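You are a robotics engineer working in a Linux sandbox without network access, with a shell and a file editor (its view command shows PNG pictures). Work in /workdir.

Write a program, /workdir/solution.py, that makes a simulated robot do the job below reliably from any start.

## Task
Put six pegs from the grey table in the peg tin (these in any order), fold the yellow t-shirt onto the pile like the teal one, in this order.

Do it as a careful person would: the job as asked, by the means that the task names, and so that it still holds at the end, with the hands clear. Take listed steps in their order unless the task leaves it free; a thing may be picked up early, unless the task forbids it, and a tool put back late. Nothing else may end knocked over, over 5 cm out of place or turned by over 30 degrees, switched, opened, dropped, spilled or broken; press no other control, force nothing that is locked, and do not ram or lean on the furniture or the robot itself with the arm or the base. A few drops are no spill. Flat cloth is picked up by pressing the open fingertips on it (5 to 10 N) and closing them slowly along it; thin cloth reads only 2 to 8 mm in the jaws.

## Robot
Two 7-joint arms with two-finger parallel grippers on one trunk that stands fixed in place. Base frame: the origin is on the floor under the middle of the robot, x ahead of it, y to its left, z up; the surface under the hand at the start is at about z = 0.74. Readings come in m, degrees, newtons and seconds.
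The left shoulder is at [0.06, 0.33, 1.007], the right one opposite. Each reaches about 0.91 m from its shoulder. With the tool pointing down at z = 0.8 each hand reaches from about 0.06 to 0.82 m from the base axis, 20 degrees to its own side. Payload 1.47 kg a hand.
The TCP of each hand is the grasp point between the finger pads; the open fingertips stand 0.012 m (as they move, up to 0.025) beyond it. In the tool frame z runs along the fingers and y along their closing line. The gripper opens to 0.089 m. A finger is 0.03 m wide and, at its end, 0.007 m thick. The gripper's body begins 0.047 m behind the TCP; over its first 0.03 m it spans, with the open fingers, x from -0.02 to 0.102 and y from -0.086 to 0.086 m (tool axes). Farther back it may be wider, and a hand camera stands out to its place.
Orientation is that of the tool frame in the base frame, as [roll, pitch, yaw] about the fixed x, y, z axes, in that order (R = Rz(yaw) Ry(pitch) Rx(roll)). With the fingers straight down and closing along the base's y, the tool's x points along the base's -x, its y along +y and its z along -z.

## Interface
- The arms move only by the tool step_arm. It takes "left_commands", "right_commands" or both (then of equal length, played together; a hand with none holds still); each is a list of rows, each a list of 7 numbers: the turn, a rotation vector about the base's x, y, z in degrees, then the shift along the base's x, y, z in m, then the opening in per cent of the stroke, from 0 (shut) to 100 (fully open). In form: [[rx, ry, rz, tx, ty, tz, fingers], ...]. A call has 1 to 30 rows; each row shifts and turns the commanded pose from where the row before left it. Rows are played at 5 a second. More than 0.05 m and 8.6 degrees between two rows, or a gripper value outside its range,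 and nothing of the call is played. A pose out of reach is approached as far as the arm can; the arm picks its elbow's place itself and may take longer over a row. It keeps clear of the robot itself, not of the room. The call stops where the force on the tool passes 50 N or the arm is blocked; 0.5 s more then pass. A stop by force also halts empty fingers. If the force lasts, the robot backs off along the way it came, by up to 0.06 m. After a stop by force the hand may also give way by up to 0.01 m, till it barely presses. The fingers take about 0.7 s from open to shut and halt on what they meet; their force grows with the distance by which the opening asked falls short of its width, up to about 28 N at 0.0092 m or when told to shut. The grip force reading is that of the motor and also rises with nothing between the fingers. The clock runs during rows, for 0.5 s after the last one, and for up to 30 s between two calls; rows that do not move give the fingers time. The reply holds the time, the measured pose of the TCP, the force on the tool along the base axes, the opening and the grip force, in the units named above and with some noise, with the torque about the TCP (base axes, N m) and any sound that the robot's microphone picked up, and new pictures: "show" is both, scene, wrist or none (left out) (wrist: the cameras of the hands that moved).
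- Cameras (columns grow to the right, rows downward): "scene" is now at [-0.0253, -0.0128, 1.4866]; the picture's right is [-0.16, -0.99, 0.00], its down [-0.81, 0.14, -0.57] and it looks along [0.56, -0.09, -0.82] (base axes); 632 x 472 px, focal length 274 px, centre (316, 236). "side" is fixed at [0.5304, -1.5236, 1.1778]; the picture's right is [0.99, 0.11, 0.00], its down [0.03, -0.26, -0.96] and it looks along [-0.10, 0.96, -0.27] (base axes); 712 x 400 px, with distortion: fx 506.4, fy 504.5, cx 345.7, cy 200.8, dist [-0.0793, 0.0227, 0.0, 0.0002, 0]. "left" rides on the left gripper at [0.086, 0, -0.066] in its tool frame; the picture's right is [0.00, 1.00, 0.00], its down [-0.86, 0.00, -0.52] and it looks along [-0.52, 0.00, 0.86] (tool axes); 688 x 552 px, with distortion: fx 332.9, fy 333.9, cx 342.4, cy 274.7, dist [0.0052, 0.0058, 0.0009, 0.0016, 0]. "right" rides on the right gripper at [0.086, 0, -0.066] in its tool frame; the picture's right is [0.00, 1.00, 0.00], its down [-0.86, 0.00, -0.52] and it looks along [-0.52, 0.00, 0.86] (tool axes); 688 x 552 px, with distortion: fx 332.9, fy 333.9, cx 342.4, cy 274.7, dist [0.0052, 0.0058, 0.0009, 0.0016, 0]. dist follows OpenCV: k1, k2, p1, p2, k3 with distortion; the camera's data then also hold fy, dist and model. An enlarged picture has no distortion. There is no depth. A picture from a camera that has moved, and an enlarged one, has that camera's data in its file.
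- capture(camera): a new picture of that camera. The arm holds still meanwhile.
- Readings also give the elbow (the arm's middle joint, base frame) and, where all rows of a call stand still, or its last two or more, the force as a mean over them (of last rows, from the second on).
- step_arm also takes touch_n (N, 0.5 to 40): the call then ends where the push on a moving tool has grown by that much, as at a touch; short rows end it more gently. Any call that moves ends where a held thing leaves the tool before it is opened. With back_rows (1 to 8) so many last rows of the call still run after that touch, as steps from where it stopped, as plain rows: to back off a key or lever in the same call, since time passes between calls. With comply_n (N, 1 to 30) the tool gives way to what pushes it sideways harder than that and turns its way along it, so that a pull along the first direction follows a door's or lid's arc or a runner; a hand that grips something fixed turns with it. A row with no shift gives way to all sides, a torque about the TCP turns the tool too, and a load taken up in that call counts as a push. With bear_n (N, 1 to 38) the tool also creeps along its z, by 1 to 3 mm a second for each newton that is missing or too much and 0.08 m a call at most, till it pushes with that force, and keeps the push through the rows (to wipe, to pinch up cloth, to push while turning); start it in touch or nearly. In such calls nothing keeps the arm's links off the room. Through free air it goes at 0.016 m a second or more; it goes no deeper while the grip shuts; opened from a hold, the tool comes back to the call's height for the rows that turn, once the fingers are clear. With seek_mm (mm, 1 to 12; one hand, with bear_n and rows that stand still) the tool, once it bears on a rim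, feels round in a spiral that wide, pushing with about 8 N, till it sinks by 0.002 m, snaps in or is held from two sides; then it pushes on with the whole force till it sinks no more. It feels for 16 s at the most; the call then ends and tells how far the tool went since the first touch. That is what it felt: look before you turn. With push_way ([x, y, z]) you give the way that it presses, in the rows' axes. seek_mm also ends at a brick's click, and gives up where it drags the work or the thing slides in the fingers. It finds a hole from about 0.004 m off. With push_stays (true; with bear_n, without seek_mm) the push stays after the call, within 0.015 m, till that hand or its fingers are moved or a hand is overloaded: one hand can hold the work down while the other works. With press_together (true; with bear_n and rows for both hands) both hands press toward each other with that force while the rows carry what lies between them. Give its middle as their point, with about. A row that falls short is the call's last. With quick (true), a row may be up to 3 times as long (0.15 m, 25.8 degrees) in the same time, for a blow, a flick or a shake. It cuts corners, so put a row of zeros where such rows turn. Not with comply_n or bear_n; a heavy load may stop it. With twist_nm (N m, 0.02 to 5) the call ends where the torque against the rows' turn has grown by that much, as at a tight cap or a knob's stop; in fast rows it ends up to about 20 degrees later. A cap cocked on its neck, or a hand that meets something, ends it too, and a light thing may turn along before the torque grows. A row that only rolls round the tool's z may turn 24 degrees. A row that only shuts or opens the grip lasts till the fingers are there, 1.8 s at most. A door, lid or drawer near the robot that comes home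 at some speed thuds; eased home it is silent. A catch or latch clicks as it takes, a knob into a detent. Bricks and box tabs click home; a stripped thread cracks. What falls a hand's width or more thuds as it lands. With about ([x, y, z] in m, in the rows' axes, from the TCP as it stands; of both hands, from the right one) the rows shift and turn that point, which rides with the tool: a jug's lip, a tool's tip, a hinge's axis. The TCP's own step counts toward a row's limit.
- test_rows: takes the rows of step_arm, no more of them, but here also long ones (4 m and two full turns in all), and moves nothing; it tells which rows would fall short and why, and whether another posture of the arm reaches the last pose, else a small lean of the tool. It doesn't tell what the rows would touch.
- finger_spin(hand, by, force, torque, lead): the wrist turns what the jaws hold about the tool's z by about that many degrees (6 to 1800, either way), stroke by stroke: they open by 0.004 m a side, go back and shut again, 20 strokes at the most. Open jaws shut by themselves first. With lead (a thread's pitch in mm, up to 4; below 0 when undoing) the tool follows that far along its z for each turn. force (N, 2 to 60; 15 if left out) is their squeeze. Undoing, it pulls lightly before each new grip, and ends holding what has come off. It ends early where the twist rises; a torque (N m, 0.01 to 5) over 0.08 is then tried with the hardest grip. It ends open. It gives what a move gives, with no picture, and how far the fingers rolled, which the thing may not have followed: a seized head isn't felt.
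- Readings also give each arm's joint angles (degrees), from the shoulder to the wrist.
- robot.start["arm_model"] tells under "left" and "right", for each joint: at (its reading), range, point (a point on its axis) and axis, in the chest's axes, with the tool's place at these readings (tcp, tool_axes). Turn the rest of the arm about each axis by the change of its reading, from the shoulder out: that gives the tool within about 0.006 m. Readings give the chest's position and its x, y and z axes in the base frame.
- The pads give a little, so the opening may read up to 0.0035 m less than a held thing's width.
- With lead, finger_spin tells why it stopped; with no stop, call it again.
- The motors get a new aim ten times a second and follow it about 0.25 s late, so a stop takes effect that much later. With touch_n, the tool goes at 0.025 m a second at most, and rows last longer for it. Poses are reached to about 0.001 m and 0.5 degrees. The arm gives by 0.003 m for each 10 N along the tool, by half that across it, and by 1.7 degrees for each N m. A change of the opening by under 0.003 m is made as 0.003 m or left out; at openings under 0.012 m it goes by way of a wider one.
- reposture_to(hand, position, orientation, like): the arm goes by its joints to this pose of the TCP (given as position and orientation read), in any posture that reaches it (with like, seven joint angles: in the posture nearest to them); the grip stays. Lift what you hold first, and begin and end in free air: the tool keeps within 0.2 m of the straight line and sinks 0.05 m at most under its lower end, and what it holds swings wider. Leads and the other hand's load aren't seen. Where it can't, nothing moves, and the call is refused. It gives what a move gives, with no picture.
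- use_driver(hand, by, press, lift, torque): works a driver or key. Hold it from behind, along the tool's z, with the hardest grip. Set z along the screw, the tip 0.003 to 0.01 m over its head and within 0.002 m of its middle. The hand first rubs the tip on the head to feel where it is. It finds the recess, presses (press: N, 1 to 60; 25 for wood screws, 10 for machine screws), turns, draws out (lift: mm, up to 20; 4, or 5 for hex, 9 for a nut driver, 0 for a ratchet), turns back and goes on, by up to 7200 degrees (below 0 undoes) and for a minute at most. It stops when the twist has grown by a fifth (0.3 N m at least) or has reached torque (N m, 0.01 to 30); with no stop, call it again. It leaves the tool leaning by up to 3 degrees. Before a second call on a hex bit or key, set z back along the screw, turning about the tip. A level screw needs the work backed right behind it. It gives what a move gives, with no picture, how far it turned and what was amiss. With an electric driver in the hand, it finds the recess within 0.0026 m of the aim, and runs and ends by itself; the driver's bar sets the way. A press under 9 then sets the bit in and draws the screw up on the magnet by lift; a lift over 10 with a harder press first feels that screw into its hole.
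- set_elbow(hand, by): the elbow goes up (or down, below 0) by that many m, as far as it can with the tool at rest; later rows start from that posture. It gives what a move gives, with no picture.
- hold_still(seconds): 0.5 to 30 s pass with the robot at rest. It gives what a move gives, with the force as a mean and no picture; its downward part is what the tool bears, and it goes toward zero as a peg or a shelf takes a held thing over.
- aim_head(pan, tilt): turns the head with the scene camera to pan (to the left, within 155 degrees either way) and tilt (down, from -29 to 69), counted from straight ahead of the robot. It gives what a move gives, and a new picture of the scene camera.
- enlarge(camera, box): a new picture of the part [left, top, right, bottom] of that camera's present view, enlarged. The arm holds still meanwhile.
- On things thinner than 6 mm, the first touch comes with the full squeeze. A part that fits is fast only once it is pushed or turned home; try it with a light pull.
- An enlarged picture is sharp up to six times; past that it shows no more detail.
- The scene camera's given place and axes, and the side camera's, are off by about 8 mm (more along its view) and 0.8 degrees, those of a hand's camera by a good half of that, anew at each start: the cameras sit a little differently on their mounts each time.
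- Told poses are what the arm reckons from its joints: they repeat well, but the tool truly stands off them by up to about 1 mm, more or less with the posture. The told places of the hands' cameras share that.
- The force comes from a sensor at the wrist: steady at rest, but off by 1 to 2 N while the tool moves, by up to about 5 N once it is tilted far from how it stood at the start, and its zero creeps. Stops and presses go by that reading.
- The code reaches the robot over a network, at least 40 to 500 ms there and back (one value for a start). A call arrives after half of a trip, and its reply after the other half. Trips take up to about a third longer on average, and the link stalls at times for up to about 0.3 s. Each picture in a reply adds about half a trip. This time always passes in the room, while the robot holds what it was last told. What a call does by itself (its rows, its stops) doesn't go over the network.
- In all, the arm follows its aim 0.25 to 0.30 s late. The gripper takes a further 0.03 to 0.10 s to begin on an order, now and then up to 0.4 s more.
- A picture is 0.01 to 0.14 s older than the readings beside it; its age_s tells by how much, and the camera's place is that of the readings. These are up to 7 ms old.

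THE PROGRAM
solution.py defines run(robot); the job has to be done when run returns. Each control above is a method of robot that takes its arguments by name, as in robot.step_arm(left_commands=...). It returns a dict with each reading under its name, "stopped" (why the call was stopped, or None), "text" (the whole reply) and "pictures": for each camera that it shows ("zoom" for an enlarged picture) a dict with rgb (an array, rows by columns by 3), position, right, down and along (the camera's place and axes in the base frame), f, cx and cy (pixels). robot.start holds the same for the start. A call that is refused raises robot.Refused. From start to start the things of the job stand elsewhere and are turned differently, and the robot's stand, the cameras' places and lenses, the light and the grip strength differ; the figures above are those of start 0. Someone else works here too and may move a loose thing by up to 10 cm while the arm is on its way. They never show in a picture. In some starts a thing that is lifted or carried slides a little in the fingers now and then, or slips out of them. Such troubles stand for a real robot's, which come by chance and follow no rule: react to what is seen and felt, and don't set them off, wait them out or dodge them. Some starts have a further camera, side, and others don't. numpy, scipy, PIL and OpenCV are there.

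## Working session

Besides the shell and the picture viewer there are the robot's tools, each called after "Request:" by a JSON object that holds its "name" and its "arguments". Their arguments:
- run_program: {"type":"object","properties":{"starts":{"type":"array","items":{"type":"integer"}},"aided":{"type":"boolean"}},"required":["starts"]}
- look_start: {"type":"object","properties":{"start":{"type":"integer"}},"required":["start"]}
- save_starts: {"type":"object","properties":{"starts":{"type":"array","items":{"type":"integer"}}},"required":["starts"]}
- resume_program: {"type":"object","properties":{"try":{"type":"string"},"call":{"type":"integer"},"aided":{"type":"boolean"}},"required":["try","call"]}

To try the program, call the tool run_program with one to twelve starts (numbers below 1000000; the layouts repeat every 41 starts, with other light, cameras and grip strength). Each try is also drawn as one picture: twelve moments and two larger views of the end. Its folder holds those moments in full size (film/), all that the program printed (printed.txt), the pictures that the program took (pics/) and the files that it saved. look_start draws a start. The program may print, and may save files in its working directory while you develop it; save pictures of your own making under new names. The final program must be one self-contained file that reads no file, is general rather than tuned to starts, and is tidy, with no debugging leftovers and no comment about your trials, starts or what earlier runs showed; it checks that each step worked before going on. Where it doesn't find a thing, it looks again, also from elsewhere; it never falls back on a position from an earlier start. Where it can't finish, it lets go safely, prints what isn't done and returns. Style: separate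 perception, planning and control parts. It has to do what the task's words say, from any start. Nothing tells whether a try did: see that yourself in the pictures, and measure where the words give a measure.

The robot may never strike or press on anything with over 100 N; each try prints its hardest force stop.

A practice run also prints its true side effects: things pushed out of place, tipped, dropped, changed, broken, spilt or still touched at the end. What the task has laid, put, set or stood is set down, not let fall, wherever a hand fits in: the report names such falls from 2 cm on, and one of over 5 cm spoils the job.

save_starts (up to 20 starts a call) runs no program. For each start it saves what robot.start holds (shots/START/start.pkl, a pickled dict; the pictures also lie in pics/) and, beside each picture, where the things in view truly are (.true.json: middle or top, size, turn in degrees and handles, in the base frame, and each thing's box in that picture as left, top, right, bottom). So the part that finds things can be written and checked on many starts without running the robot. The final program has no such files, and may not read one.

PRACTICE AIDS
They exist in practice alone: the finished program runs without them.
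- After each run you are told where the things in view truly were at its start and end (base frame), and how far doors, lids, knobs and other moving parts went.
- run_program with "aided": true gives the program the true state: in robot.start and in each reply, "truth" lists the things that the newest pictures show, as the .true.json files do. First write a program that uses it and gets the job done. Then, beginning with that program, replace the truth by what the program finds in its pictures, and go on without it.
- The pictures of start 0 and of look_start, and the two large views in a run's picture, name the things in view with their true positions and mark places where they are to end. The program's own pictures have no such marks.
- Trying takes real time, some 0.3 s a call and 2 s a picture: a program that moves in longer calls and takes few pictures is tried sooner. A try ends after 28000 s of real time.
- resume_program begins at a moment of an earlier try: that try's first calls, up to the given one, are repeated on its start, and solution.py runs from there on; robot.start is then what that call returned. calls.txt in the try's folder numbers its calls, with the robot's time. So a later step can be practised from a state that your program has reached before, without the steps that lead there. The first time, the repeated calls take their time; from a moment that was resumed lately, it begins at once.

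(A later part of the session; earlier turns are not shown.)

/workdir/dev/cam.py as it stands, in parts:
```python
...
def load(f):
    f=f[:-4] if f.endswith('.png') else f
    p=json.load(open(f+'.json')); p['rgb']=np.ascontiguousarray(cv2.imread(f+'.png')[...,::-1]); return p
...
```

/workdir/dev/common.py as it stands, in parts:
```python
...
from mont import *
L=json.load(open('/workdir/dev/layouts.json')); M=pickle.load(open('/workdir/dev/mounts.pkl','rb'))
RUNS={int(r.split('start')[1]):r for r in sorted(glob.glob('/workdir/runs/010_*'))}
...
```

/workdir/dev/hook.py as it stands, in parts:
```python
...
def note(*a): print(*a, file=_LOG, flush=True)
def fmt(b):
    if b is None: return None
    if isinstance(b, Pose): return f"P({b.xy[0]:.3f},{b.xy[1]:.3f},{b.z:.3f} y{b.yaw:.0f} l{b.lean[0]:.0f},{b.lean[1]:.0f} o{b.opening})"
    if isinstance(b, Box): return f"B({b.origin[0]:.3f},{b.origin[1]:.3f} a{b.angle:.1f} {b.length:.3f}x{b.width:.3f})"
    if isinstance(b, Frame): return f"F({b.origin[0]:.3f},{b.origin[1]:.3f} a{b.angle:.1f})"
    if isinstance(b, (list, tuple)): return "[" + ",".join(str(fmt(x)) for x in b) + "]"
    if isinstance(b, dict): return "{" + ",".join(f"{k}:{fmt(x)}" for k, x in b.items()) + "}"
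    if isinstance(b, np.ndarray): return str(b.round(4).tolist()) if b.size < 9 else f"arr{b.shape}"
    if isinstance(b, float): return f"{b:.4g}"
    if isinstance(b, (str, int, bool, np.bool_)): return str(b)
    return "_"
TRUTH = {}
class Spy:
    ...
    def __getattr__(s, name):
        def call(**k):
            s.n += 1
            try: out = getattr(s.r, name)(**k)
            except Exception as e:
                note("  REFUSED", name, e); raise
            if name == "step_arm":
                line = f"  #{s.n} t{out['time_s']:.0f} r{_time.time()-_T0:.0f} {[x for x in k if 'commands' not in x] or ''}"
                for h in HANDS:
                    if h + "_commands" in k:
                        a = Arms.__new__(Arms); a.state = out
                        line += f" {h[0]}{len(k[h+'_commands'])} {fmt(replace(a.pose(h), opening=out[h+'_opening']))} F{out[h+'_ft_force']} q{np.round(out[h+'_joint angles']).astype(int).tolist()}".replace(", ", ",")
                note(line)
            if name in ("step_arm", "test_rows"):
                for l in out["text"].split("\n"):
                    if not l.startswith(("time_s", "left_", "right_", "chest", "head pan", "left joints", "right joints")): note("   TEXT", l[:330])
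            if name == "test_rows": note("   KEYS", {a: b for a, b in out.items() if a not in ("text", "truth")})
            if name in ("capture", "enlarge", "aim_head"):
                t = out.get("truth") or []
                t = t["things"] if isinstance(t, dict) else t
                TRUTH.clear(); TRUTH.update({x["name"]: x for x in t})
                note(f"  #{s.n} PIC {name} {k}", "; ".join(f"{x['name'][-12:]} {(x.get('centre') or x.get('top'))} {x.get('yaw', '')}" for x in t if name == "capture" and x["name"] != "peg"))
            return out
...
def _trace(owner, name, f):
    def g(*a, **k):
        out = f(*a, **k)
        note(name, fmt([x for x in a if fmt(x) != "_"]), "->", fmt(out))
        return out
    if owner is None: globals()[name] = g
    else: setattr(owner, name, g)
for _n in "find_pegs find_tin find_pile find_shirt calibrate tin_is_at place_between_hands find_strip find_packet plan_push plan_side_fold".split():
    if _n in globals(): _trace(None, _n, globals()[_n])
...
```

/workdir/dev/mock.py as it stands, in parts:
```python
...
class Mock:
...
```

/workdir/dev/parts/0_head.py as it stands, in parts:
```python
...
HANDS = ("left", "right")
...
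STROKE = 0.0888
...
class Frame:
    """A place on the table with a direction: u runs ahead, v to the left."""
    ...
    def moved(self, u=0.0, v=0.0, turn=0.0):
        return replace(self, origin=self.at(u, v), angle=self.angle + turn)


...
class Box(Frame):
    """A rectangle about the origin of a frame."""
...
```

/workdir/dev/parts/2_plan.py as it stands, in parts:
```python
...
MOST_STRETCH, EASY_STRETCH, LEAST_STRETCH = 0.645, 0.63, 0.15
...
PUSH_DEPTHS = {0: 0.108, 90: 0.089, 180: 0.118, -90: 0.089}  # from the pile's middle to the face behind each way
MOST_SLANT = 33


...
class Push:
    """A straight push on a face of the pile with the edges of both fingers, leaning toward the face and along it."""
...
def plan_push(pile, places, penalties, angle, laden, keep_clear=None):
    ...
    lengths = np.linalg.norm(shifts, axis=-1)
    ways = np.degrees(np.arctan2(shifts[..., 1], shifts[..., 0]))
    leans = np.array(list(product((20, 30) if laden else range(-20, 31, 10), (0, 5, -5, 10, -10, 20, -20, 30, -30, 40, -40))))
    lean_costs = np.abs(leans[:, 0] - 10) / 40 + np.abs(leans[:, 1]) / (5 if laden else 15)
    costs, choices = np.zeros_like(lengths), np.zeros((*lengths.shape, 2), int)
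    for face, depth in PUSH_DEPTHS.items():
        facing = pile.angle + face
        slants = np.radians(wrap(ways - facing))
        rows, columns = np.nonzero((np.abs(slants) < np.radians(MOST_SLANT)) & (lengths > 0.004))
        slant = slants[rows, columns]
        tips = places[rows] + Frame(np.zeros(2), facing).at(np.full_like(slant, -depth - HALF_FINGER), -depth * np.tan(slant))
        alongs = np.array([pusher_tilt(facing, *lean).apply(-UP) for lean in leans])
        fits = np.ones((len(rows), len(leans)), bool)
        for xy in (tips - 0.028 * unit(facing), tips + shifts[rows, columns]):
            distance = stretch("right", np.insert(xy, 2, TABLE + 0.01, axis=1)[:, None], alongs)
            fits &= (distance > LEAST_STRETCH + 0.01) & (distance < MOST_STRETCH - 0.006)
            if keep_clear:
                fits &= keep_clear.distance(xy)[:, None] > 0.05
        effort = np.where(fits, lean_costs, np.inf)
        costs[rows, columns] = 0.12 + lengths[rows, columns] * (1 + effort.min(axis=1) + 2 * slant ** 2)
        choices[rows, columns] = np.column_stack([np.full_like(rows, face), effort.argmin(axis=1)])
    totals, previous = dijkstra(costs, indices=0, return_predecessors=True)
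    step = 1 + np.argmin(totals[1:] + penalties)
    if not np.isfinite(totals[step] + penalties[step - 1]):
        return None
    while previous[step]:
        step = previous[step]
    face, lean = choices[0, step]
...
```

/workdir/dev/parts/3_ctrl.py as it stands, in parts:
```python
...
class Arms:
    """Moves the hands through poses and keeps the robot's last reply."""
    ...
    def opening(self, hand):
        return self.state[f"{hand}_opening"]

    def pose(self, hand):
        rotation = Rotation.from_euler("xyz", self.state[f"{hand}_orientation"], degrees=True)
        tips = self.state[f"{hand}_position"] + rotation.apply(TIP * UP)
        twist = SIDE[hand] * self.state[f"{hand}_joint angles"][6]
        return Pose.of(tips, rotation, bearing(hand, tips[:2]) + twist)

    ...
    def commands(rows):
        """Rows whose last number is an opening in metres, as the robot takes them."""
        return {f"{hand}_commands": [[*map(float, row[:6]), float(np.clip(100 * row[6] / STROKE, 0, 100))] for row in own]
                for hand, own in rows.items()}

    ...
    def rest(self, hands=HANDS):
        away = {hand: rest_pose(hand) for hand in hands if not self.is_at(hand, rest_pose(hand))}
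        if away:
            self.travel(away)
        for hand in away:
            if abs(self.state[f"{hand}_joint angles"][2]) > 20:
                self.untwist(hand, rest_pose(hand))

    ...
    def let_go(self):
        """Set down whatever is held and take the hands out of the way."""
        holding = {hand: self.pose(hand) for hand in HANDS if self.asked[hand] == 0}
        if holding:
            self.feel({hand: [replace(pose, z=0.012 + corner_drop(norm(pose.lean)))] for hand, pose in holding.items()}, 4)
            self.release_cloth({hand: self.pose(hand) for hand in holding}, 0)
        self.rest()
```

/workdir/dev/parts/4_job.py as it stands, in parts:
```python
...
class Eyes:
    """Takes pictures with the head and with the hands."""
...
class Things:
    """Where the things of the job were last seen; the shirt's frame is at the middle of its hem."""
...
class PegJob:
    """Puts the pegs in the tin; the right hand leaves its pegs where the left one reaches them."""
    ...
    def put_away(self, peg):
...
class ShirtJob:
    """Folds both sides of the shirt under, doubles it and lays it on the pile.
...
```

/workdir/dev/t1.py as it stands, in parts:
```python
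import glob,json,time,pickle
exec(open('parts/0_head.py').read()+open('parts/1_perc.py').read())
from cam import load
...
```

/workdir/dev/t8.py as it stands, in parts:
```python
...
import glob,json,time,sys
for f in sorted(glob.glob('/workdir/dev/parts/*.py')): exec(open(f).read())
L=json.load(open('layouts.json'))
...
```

```bash
cd /workdir/dev; cat > ed.py <<'E'
def sub(f,*pairs):
    s=open(f).read()
    for a,b in pairs:
        assert a in s,(f,a); s=s.replace(a,b)
    open(f,'w').write(s)
def cut(f,a,b,new):
    s=open(f).read(); i=s.index(a); j=s.index(b,i) if b else len(s)
    open(f,'w').write(s[:i]+new+s[j:])
H,V,W,P,C,J=['/workdir/dev/parts/'+n for n in ('0_head.py','1_perc.py','1_percb.py','2_plan.py','3_ctrl.py','4_job.py')]
E
python3 - <<'E'
from ed import *
sub(P,("(distance < MOST_STRETCH - 0.006)","(distance < MOST_STRETCH - 0.006 - 0.008 * (leans[:, 0] < 0))"),
("(np.abs(slants) < np.radians(MOST_SLANT))","(np.abs(slants) < np.radians(33 if face % 180 else 22))"),("MOST_SLANT = 33\n",""),
("(1 + effort.min(axis=1) + 2 * slant ** 2)","(1 + effort.min(axis=1) + (3 if face % 180 else 6) * slant ** 2)"))
sub('hook.py',('if name == "test_rows": note("   KEYS", {a: b for a, b in out.items() if a not in ("text", "truth")})','if name == "reposture_to": note(f"  #{s.n} t{out[\'time_s\']:.0f} r{_time.time()-_T0:.0f} REPOSTURE", k["hand"], np.round(out[k["hand"] + "_joint angles"]).astype(int).tolist(), out["stopped"])'),
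("find_strip find_packet plan_push plan_side_fold","find_packet plan_push shirt_by_right_side strip_frame"),
('''    if isinstance(b, Box)''','''    if isinstance(b, Push): return f"Push(c{fmt(b.contact)} s{fmt(b.shift)} f{b.facing:.0f} l{b.ahead},{b.aside} o{b.opening:.3f})"
    if isinstance(b, Box)'''),
('''if name == "capture" and x["name"] != "peg"))''','''if name == "capture" and x["name"] != "peg" and "mailer" not in x["name"]))
                if name == "capture" and "yellow t-shirt" in TRUTH and TRUTH["yellow t-shirt"].get("lies_open", 1) < 0.97: note("   SHIRT", _json.dumps(TRUTH["yellow t-shirt"]))'''))
open('hook.py','a').write('''for _n in "fold_side fold_onto fetch_pile return_pile".split(): _trace(ShirtJob, _n, getattr(ShirtJob, _n))
''')
E
cat > x2.py <<'E'
_run = run
def run(robot):
    robot = Spy(robot)
    try: _run(robot)
    except Exception:
        note(_tb.format_exc()); print("CRASH")
    note("END")
E
./build.sh x2.py; python3 t8.py 12 20 26 37; cat > mock2.py <<'E'
# dry run of the shirt job and peg job with fake perception
import sys,json,numpy as np,os
sys.path.insert(0,'/workdir/dev'); os.chdir('/tmp')
from mock import Mock
import glob
for f in sorted(glob.glob('/workdir/dev/parts/*.py')): exec(open(f).read())
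L=json.load(open('/workdir/dev/layouts.json'))
class M(Mock):
    def step_arm(s,**k):
        json.dumps(k); st=Mock.step_arm(s,**k)
        for h in HANDS:
            if k.get(h+'_commands'):
                g=k[h+'_commands'][-1][6]; st[h+'_opening']=g/100*STROKE if g else 0.015
        return st
    def test_rows(s,**k):
        json.dumps(k); assert all(len(v)<=30 for v in k.values()),[len(v) for v in k.values()]; return {'text':'ok'}
    def reposture_to(s,**k):
        json.dumps(k); h=k['hand']; s.st=dict(s.st); s.st[h+'_position']=k['position']; s.st[h+'_orientation']=k['orientation']; s.st[h+'_joint angles']=k['like']; return s.st
for n in sys.argv[1:]:
    T=L[n]; r=M(int(n)); arms=Arms(r); eyes=Eyes(r,arms)
    sh=Frame(np.array(T['shirt'][:2]),T['shirt'][2]).moved(-.232); tin=Box(np.array(T['tin'][:2]),T['tin'][2],.16,.15); pile=Box(np.array(T['teal'][:2]),T['teal'][2],.214,.177)
    th=Things(sh,tin,pile); arms.rest()
    find_pegs=lambda v,w:[cur[0]]; tin_is_at=lambda *a:True; lies_by_cloth=lambda *a:False
    pj=PegJob(arms,eyes,th); pk=pj.pick_up; cur=[None]
    def pick(h,p,s): cur[0]=p; return pk(h,p,s)
    pj.pick_up=pick
    for p in T['pegs']: pj.put_away(Box(np.array(p[:2]),p[2],.098,.015))
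    print('pegs',pj.count,r.st['time_s'])
    find_shirt=lambda v,w:sh; find_cloth=lambda v,w:1; shirt_by_right_side=lambda p,n:sh.moved(v=.023); strip_frame=lambda p,n:n
    find_pile=find_packet=lambda v,w:replace(pile,origin=w.origin,angle=w.angle)
    ShirtJob(arms,eyes,th).run(); arms.let_go(); print(n,'ok',r.st['time_s'])
E
python3 mock2.py 12 37 21 2>&1 | uniq | tail -20
```

```text
1304 ../solution.py
12 r35/11 r35/0 1:7(-20,-40,s1) 1:7(-20,-30,s19) 1:10(-20,-10,s21) -2:12(-20,0,s-20) | 0.82 l37 e8 y81| -1:22(20,0,s6) 0:12(20,0,s-19) 0:4(20,0,s-19)
20 l40/-7 l39/-12 -1:7(-10,30,s-27) 1:12(10,0,s27) -2:3(-20,-20,s-12) -2:12(-20,0,s-15) -2:5(0,0,s-15) | 0.81 l37 e7 y90| 0:12(20,0,s-18) 0:12(20,0,s-18) 0:6(20,0,s-18)
26 r40/25 r45/0 1:7(10,-20,s24) 1:12(0,0,s16) -2:12(-20,0,s-13) -2:4(0,0,s-13) | 0.80 l33 e8 y90| -1:20(20,0,s11) 0:18(20,0,s-5)
37 l35/-9 l30/-14 1:12(10,0,s21) -2:20(-20,0,s-7) | 0.80 l33 e7 y90| -1:12(20,0,s18) 0:21(20,0,s-7)
4.97744345664978
pegs 6 177.29999999999995
   !! reach left [ 0.433 -0.295  0.962] 0.648 150
12 ok 335.8
pegs 6 141.69999999999993
37 ok 275.8999999999999
pegs 6 118.69999999999993
21 ok 203.8
```

```bash
cd /workdir; ls; ls dev dev/parts; wc -l dev/parts/* solution.py; cat dev/build.sh
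```

```text
dev
pics
runs
shots
solution.py
start0
dev:
base.py
build.sh
cam.py
colstat.py
common.py
e1.py
e2.py
e3.py
e4.py
e5.py
ed.py
hook.py
ids.py
lay.py
layouts.json
lg.py
load.txt
log.txt
m0.png
m1.png
mock.py
mock2.py
mont.py
mounts.pkl
multi.py
parts
parts_v0
show.py
t1.py
t2.py
t3.py
t4.py
t5.py
t6.py
t7.py
t8.py
x1.py
x2.py

dev/parts:
0_head.py
1_perc.py
1_percb.py
2_plan.py
3_ctrl.py
4_job.py
    99 dev/parts/0_head.py
   104 dev/parts/1_perc.py
   202 dev/parts/1_percb.py
   343 dev/parts/2_plan.py
   145 dev/parts/3_ctrl.py
   346 dev/parts/4_job.py
  1304 solution.py
  2543 total
#!/bin/bash
# build.sh [tail]: with no tail, the clean program
cd /workdir/dev
if [ -n "$1" ]; then cat parts/*.py hook.py $1 > ../solution.py; else cat parts/*.py > ../solution.py; fi
python3 -m py_compile ../solution.py && wc -l ../solution.py; rm -rf ../__pycache__
```

```bash
cd /workdir; cat dev/parts/0_head.py dev/parts/1_perc.py
```

```text
"""Put six pegs in the peg tin, then fold the yellow t-shirt onto the pile.

Lengths are in metres and angles in degrees, in the base frame unless a Frame is named.
"""
from dataclasses import dataclass, replace
from itertools import cycle, product

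import cv2
import numpy as np
from scipy.optimize import least_squares
from scipy.sparse.csgraph import dijkstra
from scipy.spatial.transform import Rotation

HANDS = ("left", "right")
SIDE = {"left": 1.0, "right": -1.0}
SHOULDER = {hand: np.array([0.06, 0.33 * SIDE[hand], 1.007]) for hand in HANDS}
STROKE = 0.0888
TIP = 0.0245  # how far nearly shut fingertips stand beyond the TCP

TABLE = 0.74
PEG_COUNT = 6
PEG_LENGTH, PEG_WIDTH = 0.098, 0.015
TIN_HEIGHT = 0.05
SHIRT_WIDTH, FOLDED_WIDTH = 0.333, 0.18
PILE_HEIGHT = 0.042
PILE_SIZE = (0.229, 0.189)
BODY = (0.05, 0.5)  # the share of the shirt's length, from the hem, where its sides are straight


class Trouble(Exception):
    """A step did not work."""


def require(condition, complaint):
    if not condition:
        raise Trouble(complaint)


# ------------------------------------------------------------------ geometry

def wrap(angle, period=360.0):
    return (angle + period / 2) % period - period / 2


def unit(angle):
    return np.array([np.cos(np.radians(angle)), np.sin(np.radians(angle))])


def heading(vector):
    return float(np.degrees(np.arctan2(vector[1], vector[0])))


def norm(vector):
    return float(np.linalg.norm(vector))


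@dataclass(frozen=True)
class Frame:
    """A place on the table with a direction: u runs ahead, v to the left."""
    origin: np.ndarray
    angle: float = 0.0

    @property
    def ahead(self):
        return unit(self.angle)

    @property
    def left(self):
        return unit(self.angle + 90)

    def at(self, u, v=0.0):
        return self.origin + np.multiply.outer(u, self.ahead) + np.multiply.outer(v, self.left)

    def local(self, xy):
        return (np.asarray(xy) - self.origin) @ np.array([self.ahead, self.left]).T

    def moved(self, u=0.0, v=0.0, turn=0.0):
        return replace(self, origin=self.at(u, v), angle=self.angle + turn)


@dataclass(frozen=True)
class Box(Frame):
    """A rectangle about the origin of a frame."""
    length: float = 0.0
    width: float = 0.0

    @property
    def size(self):
        return np.array([self.length, self.width])

    @property
    def corners(self):
        return self.at(np.array([1, 1, -1, -1]) * self.length / 2, np.array([1, -1, -1, 1]) * self.width / 2)

    def distance(self, xy):
        """Distance of points from the rectangle, below zero inside it."""
        beyond = np.abs(self.local(xy)) - self.size / 2
        return np.linalg.norm(np.maximum(beyond, 0), axis=-1) + np.minimum(beyond.max(axis=-1), 0)


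# ---------------------------------------------------------------- perception

class View:
    """A picture with its camera's geometry, corrected by a mount error (turn in radians, shift)."""

    def __init__(self, picture, mount=np.zeros(6)):
        self.picture = picture
        told = Rotation.from_matrix([picture["right"], picture["down"], picture["along"]])
        self.axes = (Rotation.from_rotvec(mount[:3]) * told).as_matrix()
        self.place = np.array(picture["position"]) + told.inv().apply(mount[3:])

    def rays(self, xy, z):
        """Points at height z over the table, in the camera's axes."""
        return (np.concatenate([xy, np.full_like(xy[..., :1], TABLE + z)], -1) - self.place) @ self.axes.T

    def ground(self, rays, z):
        """Where rays in the camera's axes meet the level z."""
        rays = rays @ self.axes
        return self.place[:2] + rays[:, :2] * ((TABLE + z - self.place[2]) / rays[:, 2:])

    def pixels(self, xy, z):
        rays, picture = self.rays(xy, z), self.picture
        x, y = np.moveaxis(np.clip(rays[..., :2] / np.maximum(rays[..., 2:], 1e-3), -3, 3), -1, 0)
        k1, k2, p1, p2, k3 = picture.get("dist", (0,) * 5)
        r2 = x * x + y * y
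        gain = 1 + r2 * (k1 + r2 * (k2 + r2 * k3))
        column = x * gain + 2 * p1 * x * y + p2 * (r2 + 2 * x * x)
        row = y * gain + 2 * p2 * x * y + p1 * (r2 + 2 * y * y)
        return (np.float32(column * picture["f"] + picture["cx"]),
                np.float32(row * picture.get("fy", picture["f"]) + picture["cy"]))


def chroma(rgb):
    """Log ratios of red to green and green to blue, which hardly change with the light's strength."""
    log = np.log(np.float32(rgb) + 4)
    return log[..., :2] - log[..., 1:]


def grey_point(rgb):
    """The colour cast of a picture, read off its grey parts."""
    small = cv2.resize(rgb, None, fx=0.25, fy=0.25, interpolation=cv2.INTER_AREA).reshape(-1, 3)
    tint = chroma(small)
    grey = (np.linalg.norm(tint, axis=1) < 0.28) & (small.max(axis=1) > 25) & (small.max(axis=1) < 245)
    return np.median(tint[grey], axis=0) if grey.sum() > 300 else np.zeros(2)


class Plan:
    """A view redrawn from straight above at height z: rows run along a box's u, columns along its v."""

    def __init__(self, view, window, z, cell=0.001):
        self.window, self.cell = window, cell
        u, v = np.meshgrid(*(np.arange(-side / 2, side / 2, cell) for side in window.size), indexing="ij")
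        self.xy = window.at(u, v)
        columns, rows = view.pixels(self.xy, z)
        rgb = view.picture["rgb"]
        self.rgb = cv2.remap(rgb, columns, rows, cv2.INTER_LINEAR)
        self.seen = (columns > 1) & (rows > 1) & (columns < rgb.shape[1] - 2) & (rows < rgb.shape[0] - 2)
        self.light = np.float32(self.rgb.max(axis=2))
        tint = chroma(cv2.GaussianBlur(np.float32(self.rgb), (0, 0), 0.8)) - grey_point(rgb)
        self.red, self.yellow = np.moveaxis(tint * self.seen[..., None], -1, 0)

    def place(self, cells):
        """Places of (row, column) pairs."""
        local = np.asarray(cells) * self.cell - self.window.size / 2
        return self.window.at(local[..., 0], local[..., 1])


def calibrate(pictures, window):
    """The mount error of a hand camera that makes its pictures of the flat shirt agree."""
    level = 0.004
    sift = cv2.SIFT_create(3000, contrastThreshold=0.02)
    views, marks = [View(picture) for picture in pictures], []
    for view in views:
        plan = Plan(view, window, level)
        cloth = cv2.dilate(np.uint8(plan.yellow > 0.7), np.ones((5, 5))) & cv2.erode(np.uint8(plan.seen), np.ones((15, 15)))
        grey = cv2.createCLAHE(3.0).apply(plan.rgb[..., 1])
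        points, codes = sift.detectAndCompute(grey, cloth)
        marks.append((plan.place([point.pt[::-1] for point in points]) if len(points) > 1 else None, codes))
    pairs = []
    for i, (first, first_codes) in enumerate(marks):
        for j, (second, second_codes) in enumerate(marks[:i]):
            if first is None or second is None:
                continue
            near = np.uint8(np.linalg.norm(first[:, None] - second, axis=2) < 0.03)
            found = [(two[0].queryIdx, two[0].trainIdx)
                     for two in cv2.BFMatcher().knnMatch(first_codes, second_codes, 2, mask=near)
                     if len(two) == 2 and two[0].distance < 0.7 * two[1].distance]
            if len(found) >= 10:
                a, b = np.transpose(found)
                pairs.append((i, views[i].rays(first[a], level), j, views[j].rays(second[b], level)))
    if len(pairs) < 2:
        return None
    spread = np.array([0.008] * 3 + [0.004] * 3)

    def misfit(mount):
        views = [View(picture, mount) for picture in pictures]
        gaps = [(views[i].ground(a, level) - views[j].ground(b, level)).ravel() for i, a, j, b in pairs]
        return np.concatenate([*gaps, 0.001 * mount / spread])

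    mount = np.zeros(6)
    for scale in (0.004, 0.001):
        mount = least_squares(misfit, mount, loss="cauchy", f_scale=scale, x_scale=spread).x
    return mount if np.median(np.abs(misfit(mount))) < 0.0015 else None
```

```bash
cd /workdir; cat dev/parts/1_percb.py
```

```text
def ramp(value, low, high):
    return np.clip((value - low) / (high - low), 0, 1)


def is_yellow(plan):
    """Yellow cloth; brown floor has much the same hue, but is darker."""
    hue = (plan.yellow > 0.55) & (plan.red < 0.29 * plan.yellow + 0.02)
    return hue & (plan.light > 0.3 * np.percentile(plan.light[hue], 97)) if hue.any() else hue


def is_teal(plan):
    return (plan.red < -0.45) & (plan.yellow > -0.28)


def is_red(plan):
    return (plan.red > 0.75) & (plan.red > 0.9 * plan.yellow)


def woodiness(plan):
    share = plan.red / np.maximum(plan.yellow, 0.05)
    wood = ramp(plan.red, 0.09, 0.19) * ramp(plan.yellow, 0.1, 0.2) * ramp(share, 0.25, 0.33) * ramp(plan.red, 0.75, 0.55)
    return cv2.morphologyEx(np.float32(wood), cv2.MORPH_CLOSE, np.ones((3, 3)))


def brightest_patch(plan, mask, least_area):
    """The brightest large patch of a mask with its holes filled, or None."""
    mask = cv2.morphologyEx(np.uint8(mask), cv2.MORPH_OPEN, np.ones((3, 3)))
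    outlines = cv2.findContours(mask, cv2.RETR_EXTERNAL, cv2.CHAIN_APPROX_SIMPLE)[0]
    patches = [cv2.drawContours(np.zeros_like(mask), [outline], 0, 1, cv2.FILLED) > 0
               for outline in outlines if cv2.contourArea(outline) * plan.cell ** 2 > least_area]
    return max(patches, key=lambda patch: plan.light[patch].mean(), default=None)


def bounding_box(points, about=0.0):
    """The smallest rectangle round points, turned by less than 45 degrees from a direction."""
    angle = about + wrap(cv2.minAreaRect(np.float32(points))[2] - about, 90)
    return box_along(points, angle)


def box_along(points, angle):
    frame = Frame(np.zeros(2), angle)
    local = frame.local(points)
    low, high = np.percentile(local, [0.1, 99.9], axis=0)
    return Box(frame.at(*(low + high) / 2), angle, *(high - low))


def find_pegs(view, window):
    """The pegs that lie in a window, on the table or on cloth."""
    plan = Plan(view, window, PEG_WIDTH / 2 + 0.001, 0.002)
    wood = np.where(plan.seen, woodiness(plan), 0.6).astype(np.float32)
    steps = np.arange(-38, 39) * plan.cell
    around = np.dstack(np.meshgrid(steps, steps, indexing="ij"))
    angles = np.arange(0, 180, 7.5)
    scores = []
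    for angle in angles:
        along, across = np.moveaxis(np.abs(Frame(np.zeros(2), angle).local(around)), -1, 0)
        body = (along < 0.044) & (across < 0.005)
        flanks = (along < 0.044) & (across > 0.012) & (across < 0.018)
        ends = (along > 0.057) & (along < 0.073) & (across < 0.007)
        kernel = body / body.sum() - 0.8 * flanks / flanks.sum() - ends / ends.sum()
        scores.append(cv2.filter2D(wood, -1, np.float32(kernel), borderType=cv2.BORDER_REPLICATE))
    best, turn = np.max(scores, axis=0), angles[np.argmax(scores, axis=0)]
    pegs = []
    while best.max() > 0.5:
        row, column = np.unravel_index(best.argmax(), best.shape)
        near = np.s_[max(row - 40, 0):row + 41, max(column - 40, 0):column + 41]
        peg = Box(plan.xy[row, column], window.angle + turn[row, column], PEG_LENGTH, PEG_WIDTH)
        best[near][peg.distance(plan.xy[near]) < 0.004] = 0
        for _ in range(2):
            peg = centre_peg(peg, plan.xy[near], wood[near])
        if is_peg(peg, plan, wood, near) and all(norm(peg.origin - other.origin) > 0.012 for other in pegs):
            pegs.append(peg)
    return pegs


def is_peg(peg, plan, wood, near):
    """A peg is light wood all through and ends on table, cloth or tin, unlike floor boards or the table's edge."""
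    red, yellow, light = plan.red[near], plan.yellow[near], plan.light[near]
    distance = peg.distance(plan.xy[near])
    body, ring = distance < -0.003, (distance > 0.005) & (distance < 0.016)
    if not body.any() or not plan.seen[near][body].all() or wood[near][body].mean() < 0.75:
        return False
    tint, shine = np.median(red[body]), np.median(light[body])
    grey = (np.abs(red) < 0.45 * tint) & (np.abs(yellow) < 0.25) & (light > 0.35 * shine) & (light < 1.4 * shine)
    support = grey | (is_yellow(plan)[near] & (light < 2.5 * shine)) | is_red(plan)[near] | is_teal(plan)[near]
    u, v = np.moveaxis(peg.local(plan.xy[near]), -1, 0)
    ends = [(way * u > 0.057) & (way * u < 0.078) & (np.abs(v) < 0.005) for way in (1, -1)]
    clear = max(support[end].mean() if end.any() else 0 for end in ends)
    return tint > 0.15 and support[ring].mean() > 0.5 and clear > 0.8


def centre_peg(peg, xy, wood):
    inside = (peg.distance(xy) < 0.004) & (wood > 0.3)
    if inside.sum() < 20:
        return peg
    centre = np.average(xy[inside], axis=0, weights=wood[inside])
    axis = np.linalg.eigh(np.cov(xy[inside].T, aweights=wood[inside]))[1][:, 1]
    return replace(peg, origin=centre, angle=heading(axis))


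def footprint(view, window, colour, levels, least_area, cell=0.002):
    """The points covered by an upright thing: those that show its colour at its foot and at its top."""
    plans = [Plan(view, window, z, cell) for z in levels]
    patches = [brightest_patch(plan, colour(plan), least_area) for plan in plans]
    if any(patch is None for patch in patches):
        return None
    common = np.all(patches, axis=0)
    if common.sum() * cell ** 2 < least_area:
        return None
    rim = cv2.dilate(np.uint8(common), np.ones((5, 5))) > 0
    return plans[0].xy[common] if all(plan.seen[rim].all() for plan in plans) else None


def find_tin(view, window):
    points = footprint(view, window, is_red, (0.01, TIN_HEIGHT), 0.01)
    tin = points is not None and bounding_box(points)
    return tin if tin and 0.125 < tin.size.min() and tin.size.max() < 0.19 else None


def find_pile(view, window):
    """The teal shirt on top of the pile; u points to its collar."""
    points = footprint(view, window, is_teal, (PILE_HEIGHT - 0.014, PILE_HEIGHT - 0.006), 0.025, 0.001)
    pile = points is not None and square_up(points, bounding_box(points, window.angle), (0.1, 0.7))
    return pile if pile and 0.2 < pile.length < 0.27 and 0.165 < pile.width < 0.22 else None


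def fit_line(u, v):
    """Slope and offset of a line through points, heedless of a few that stray."""
    return least_squares(lambda line: np.polyval(line, u) - v, [0, np.median(v)], loss="cauchy", f_scale=0.002).x


def side_lines(points, box, span):
    """The right and left edges of a patch, over a span of the box's length, as lines v = a u + b."""
    u, v = box.local(points).T
    stations = (np.linspace(*span, 20) - 0.5) * box.length
    slices = [(station, v[np.abs(u - station) < 0.002]) for station in stations]
    edges = np.array([(station, cut.min(), cut.max()) for station, cut in slices if len(cut)])
    return [fit_line(edges[:, 0], edges[:, side]) for side in (1, 2)]


def square_up(points, box, span):
    """The box round points that runs along their two straight sides."""
    right, left = side_lines(points, box, span)
    return box_along(points, box.angle + np.degrees(np.arctan((right[0] + left[0]) / 2)))


def find_cloth(view, window, level=0.004, cell=0.001):
    """The points covered by the yellow shirt, if all of it is in view."""
    return footprint(view, window, is_yellow, (level,), 0.02, cell)


def find_shirt(view, window):
    """The frame at the middle of the spread shirt's hem; u points to its collar."""
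    points = find_cloth(view, window)
    if points is None:
        return None
    box = square_up(points, box_along(points, window.angle), BODY)
    right, left = side_lines(points, box, BODY)
    if not (0.3 < left[1] - right[1] < 0.37 and 0.4 < box.length < 0.49):
        return None
    return Frame(box.at(hem_of(points, box), (left[1] + right[1]) / 2), box.angle)


def hem_of(points, box):
    """How far along a box the near edge of a patch lies."""
    u, v = box.local(points).T
    return float(np.median([u[np.abs(v - line) < 0.003].min() for line in np.linspace(-0.06, 0.06, 7)]))


def lies_by_cloth(view, peg):
    return bool(is_yellow(Plan(view, replace(peg, length=0.04, width=0.06), 0.003)).mean() > 0.15)


def tin_is_at(view, tin):
    """Whether the red in a close view fills the tin's rim and stays inside it."""
    plan = Plan(view, replace(tin, length=0.35, width=0.35), TIN_HEIGHT, 0.002)
    distance = tin.distance(plan.xy)[is_red(plan)]
    return np.sum(distance < 0) * plan.cell ** 2 > 0.005 and np.sum(distance > 0.012) * plan.cell ** 2 < 0.0003


def find_packet(view, window):
    """The folded yellow shirt on the pile."""
    points = footprint(view, window, is_yellow, (PILE_HEIGHT + 0.012, PILE_HEIGHT + 0.02), 0.02, 0.001)
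    return None if points is None else square_up(points, box_along(points, window.angle), (0.1, 0.7))


def shirt_by_right_side(points, near):
    """The frame of a shirt whose left side is folded under, from its hem and its right side."""
    right = side_lines(points, box_along(points, near.angle), BODY)[0]
    box = box_along(points, near.angle + np.degrees(np.arctan(right[0])))
    right = side_lines(points, box, BODY)[0]
    return Frame(box.at(hem_of(points, box), right[1] + SHIRT_WIDTH / 2), box.angle)


def strip_frame(points, near):
    """The frame of a shirt with both sides folded under."""
    span = (0.1, 0.8)
    box = square_up(points, box_along(points, near.angle), span)
    right, left = side_lines(points, box, span)
    return Frame(box.at(hem_of(points, box), (left[1] + right[1]) / 2), box.angle)
```

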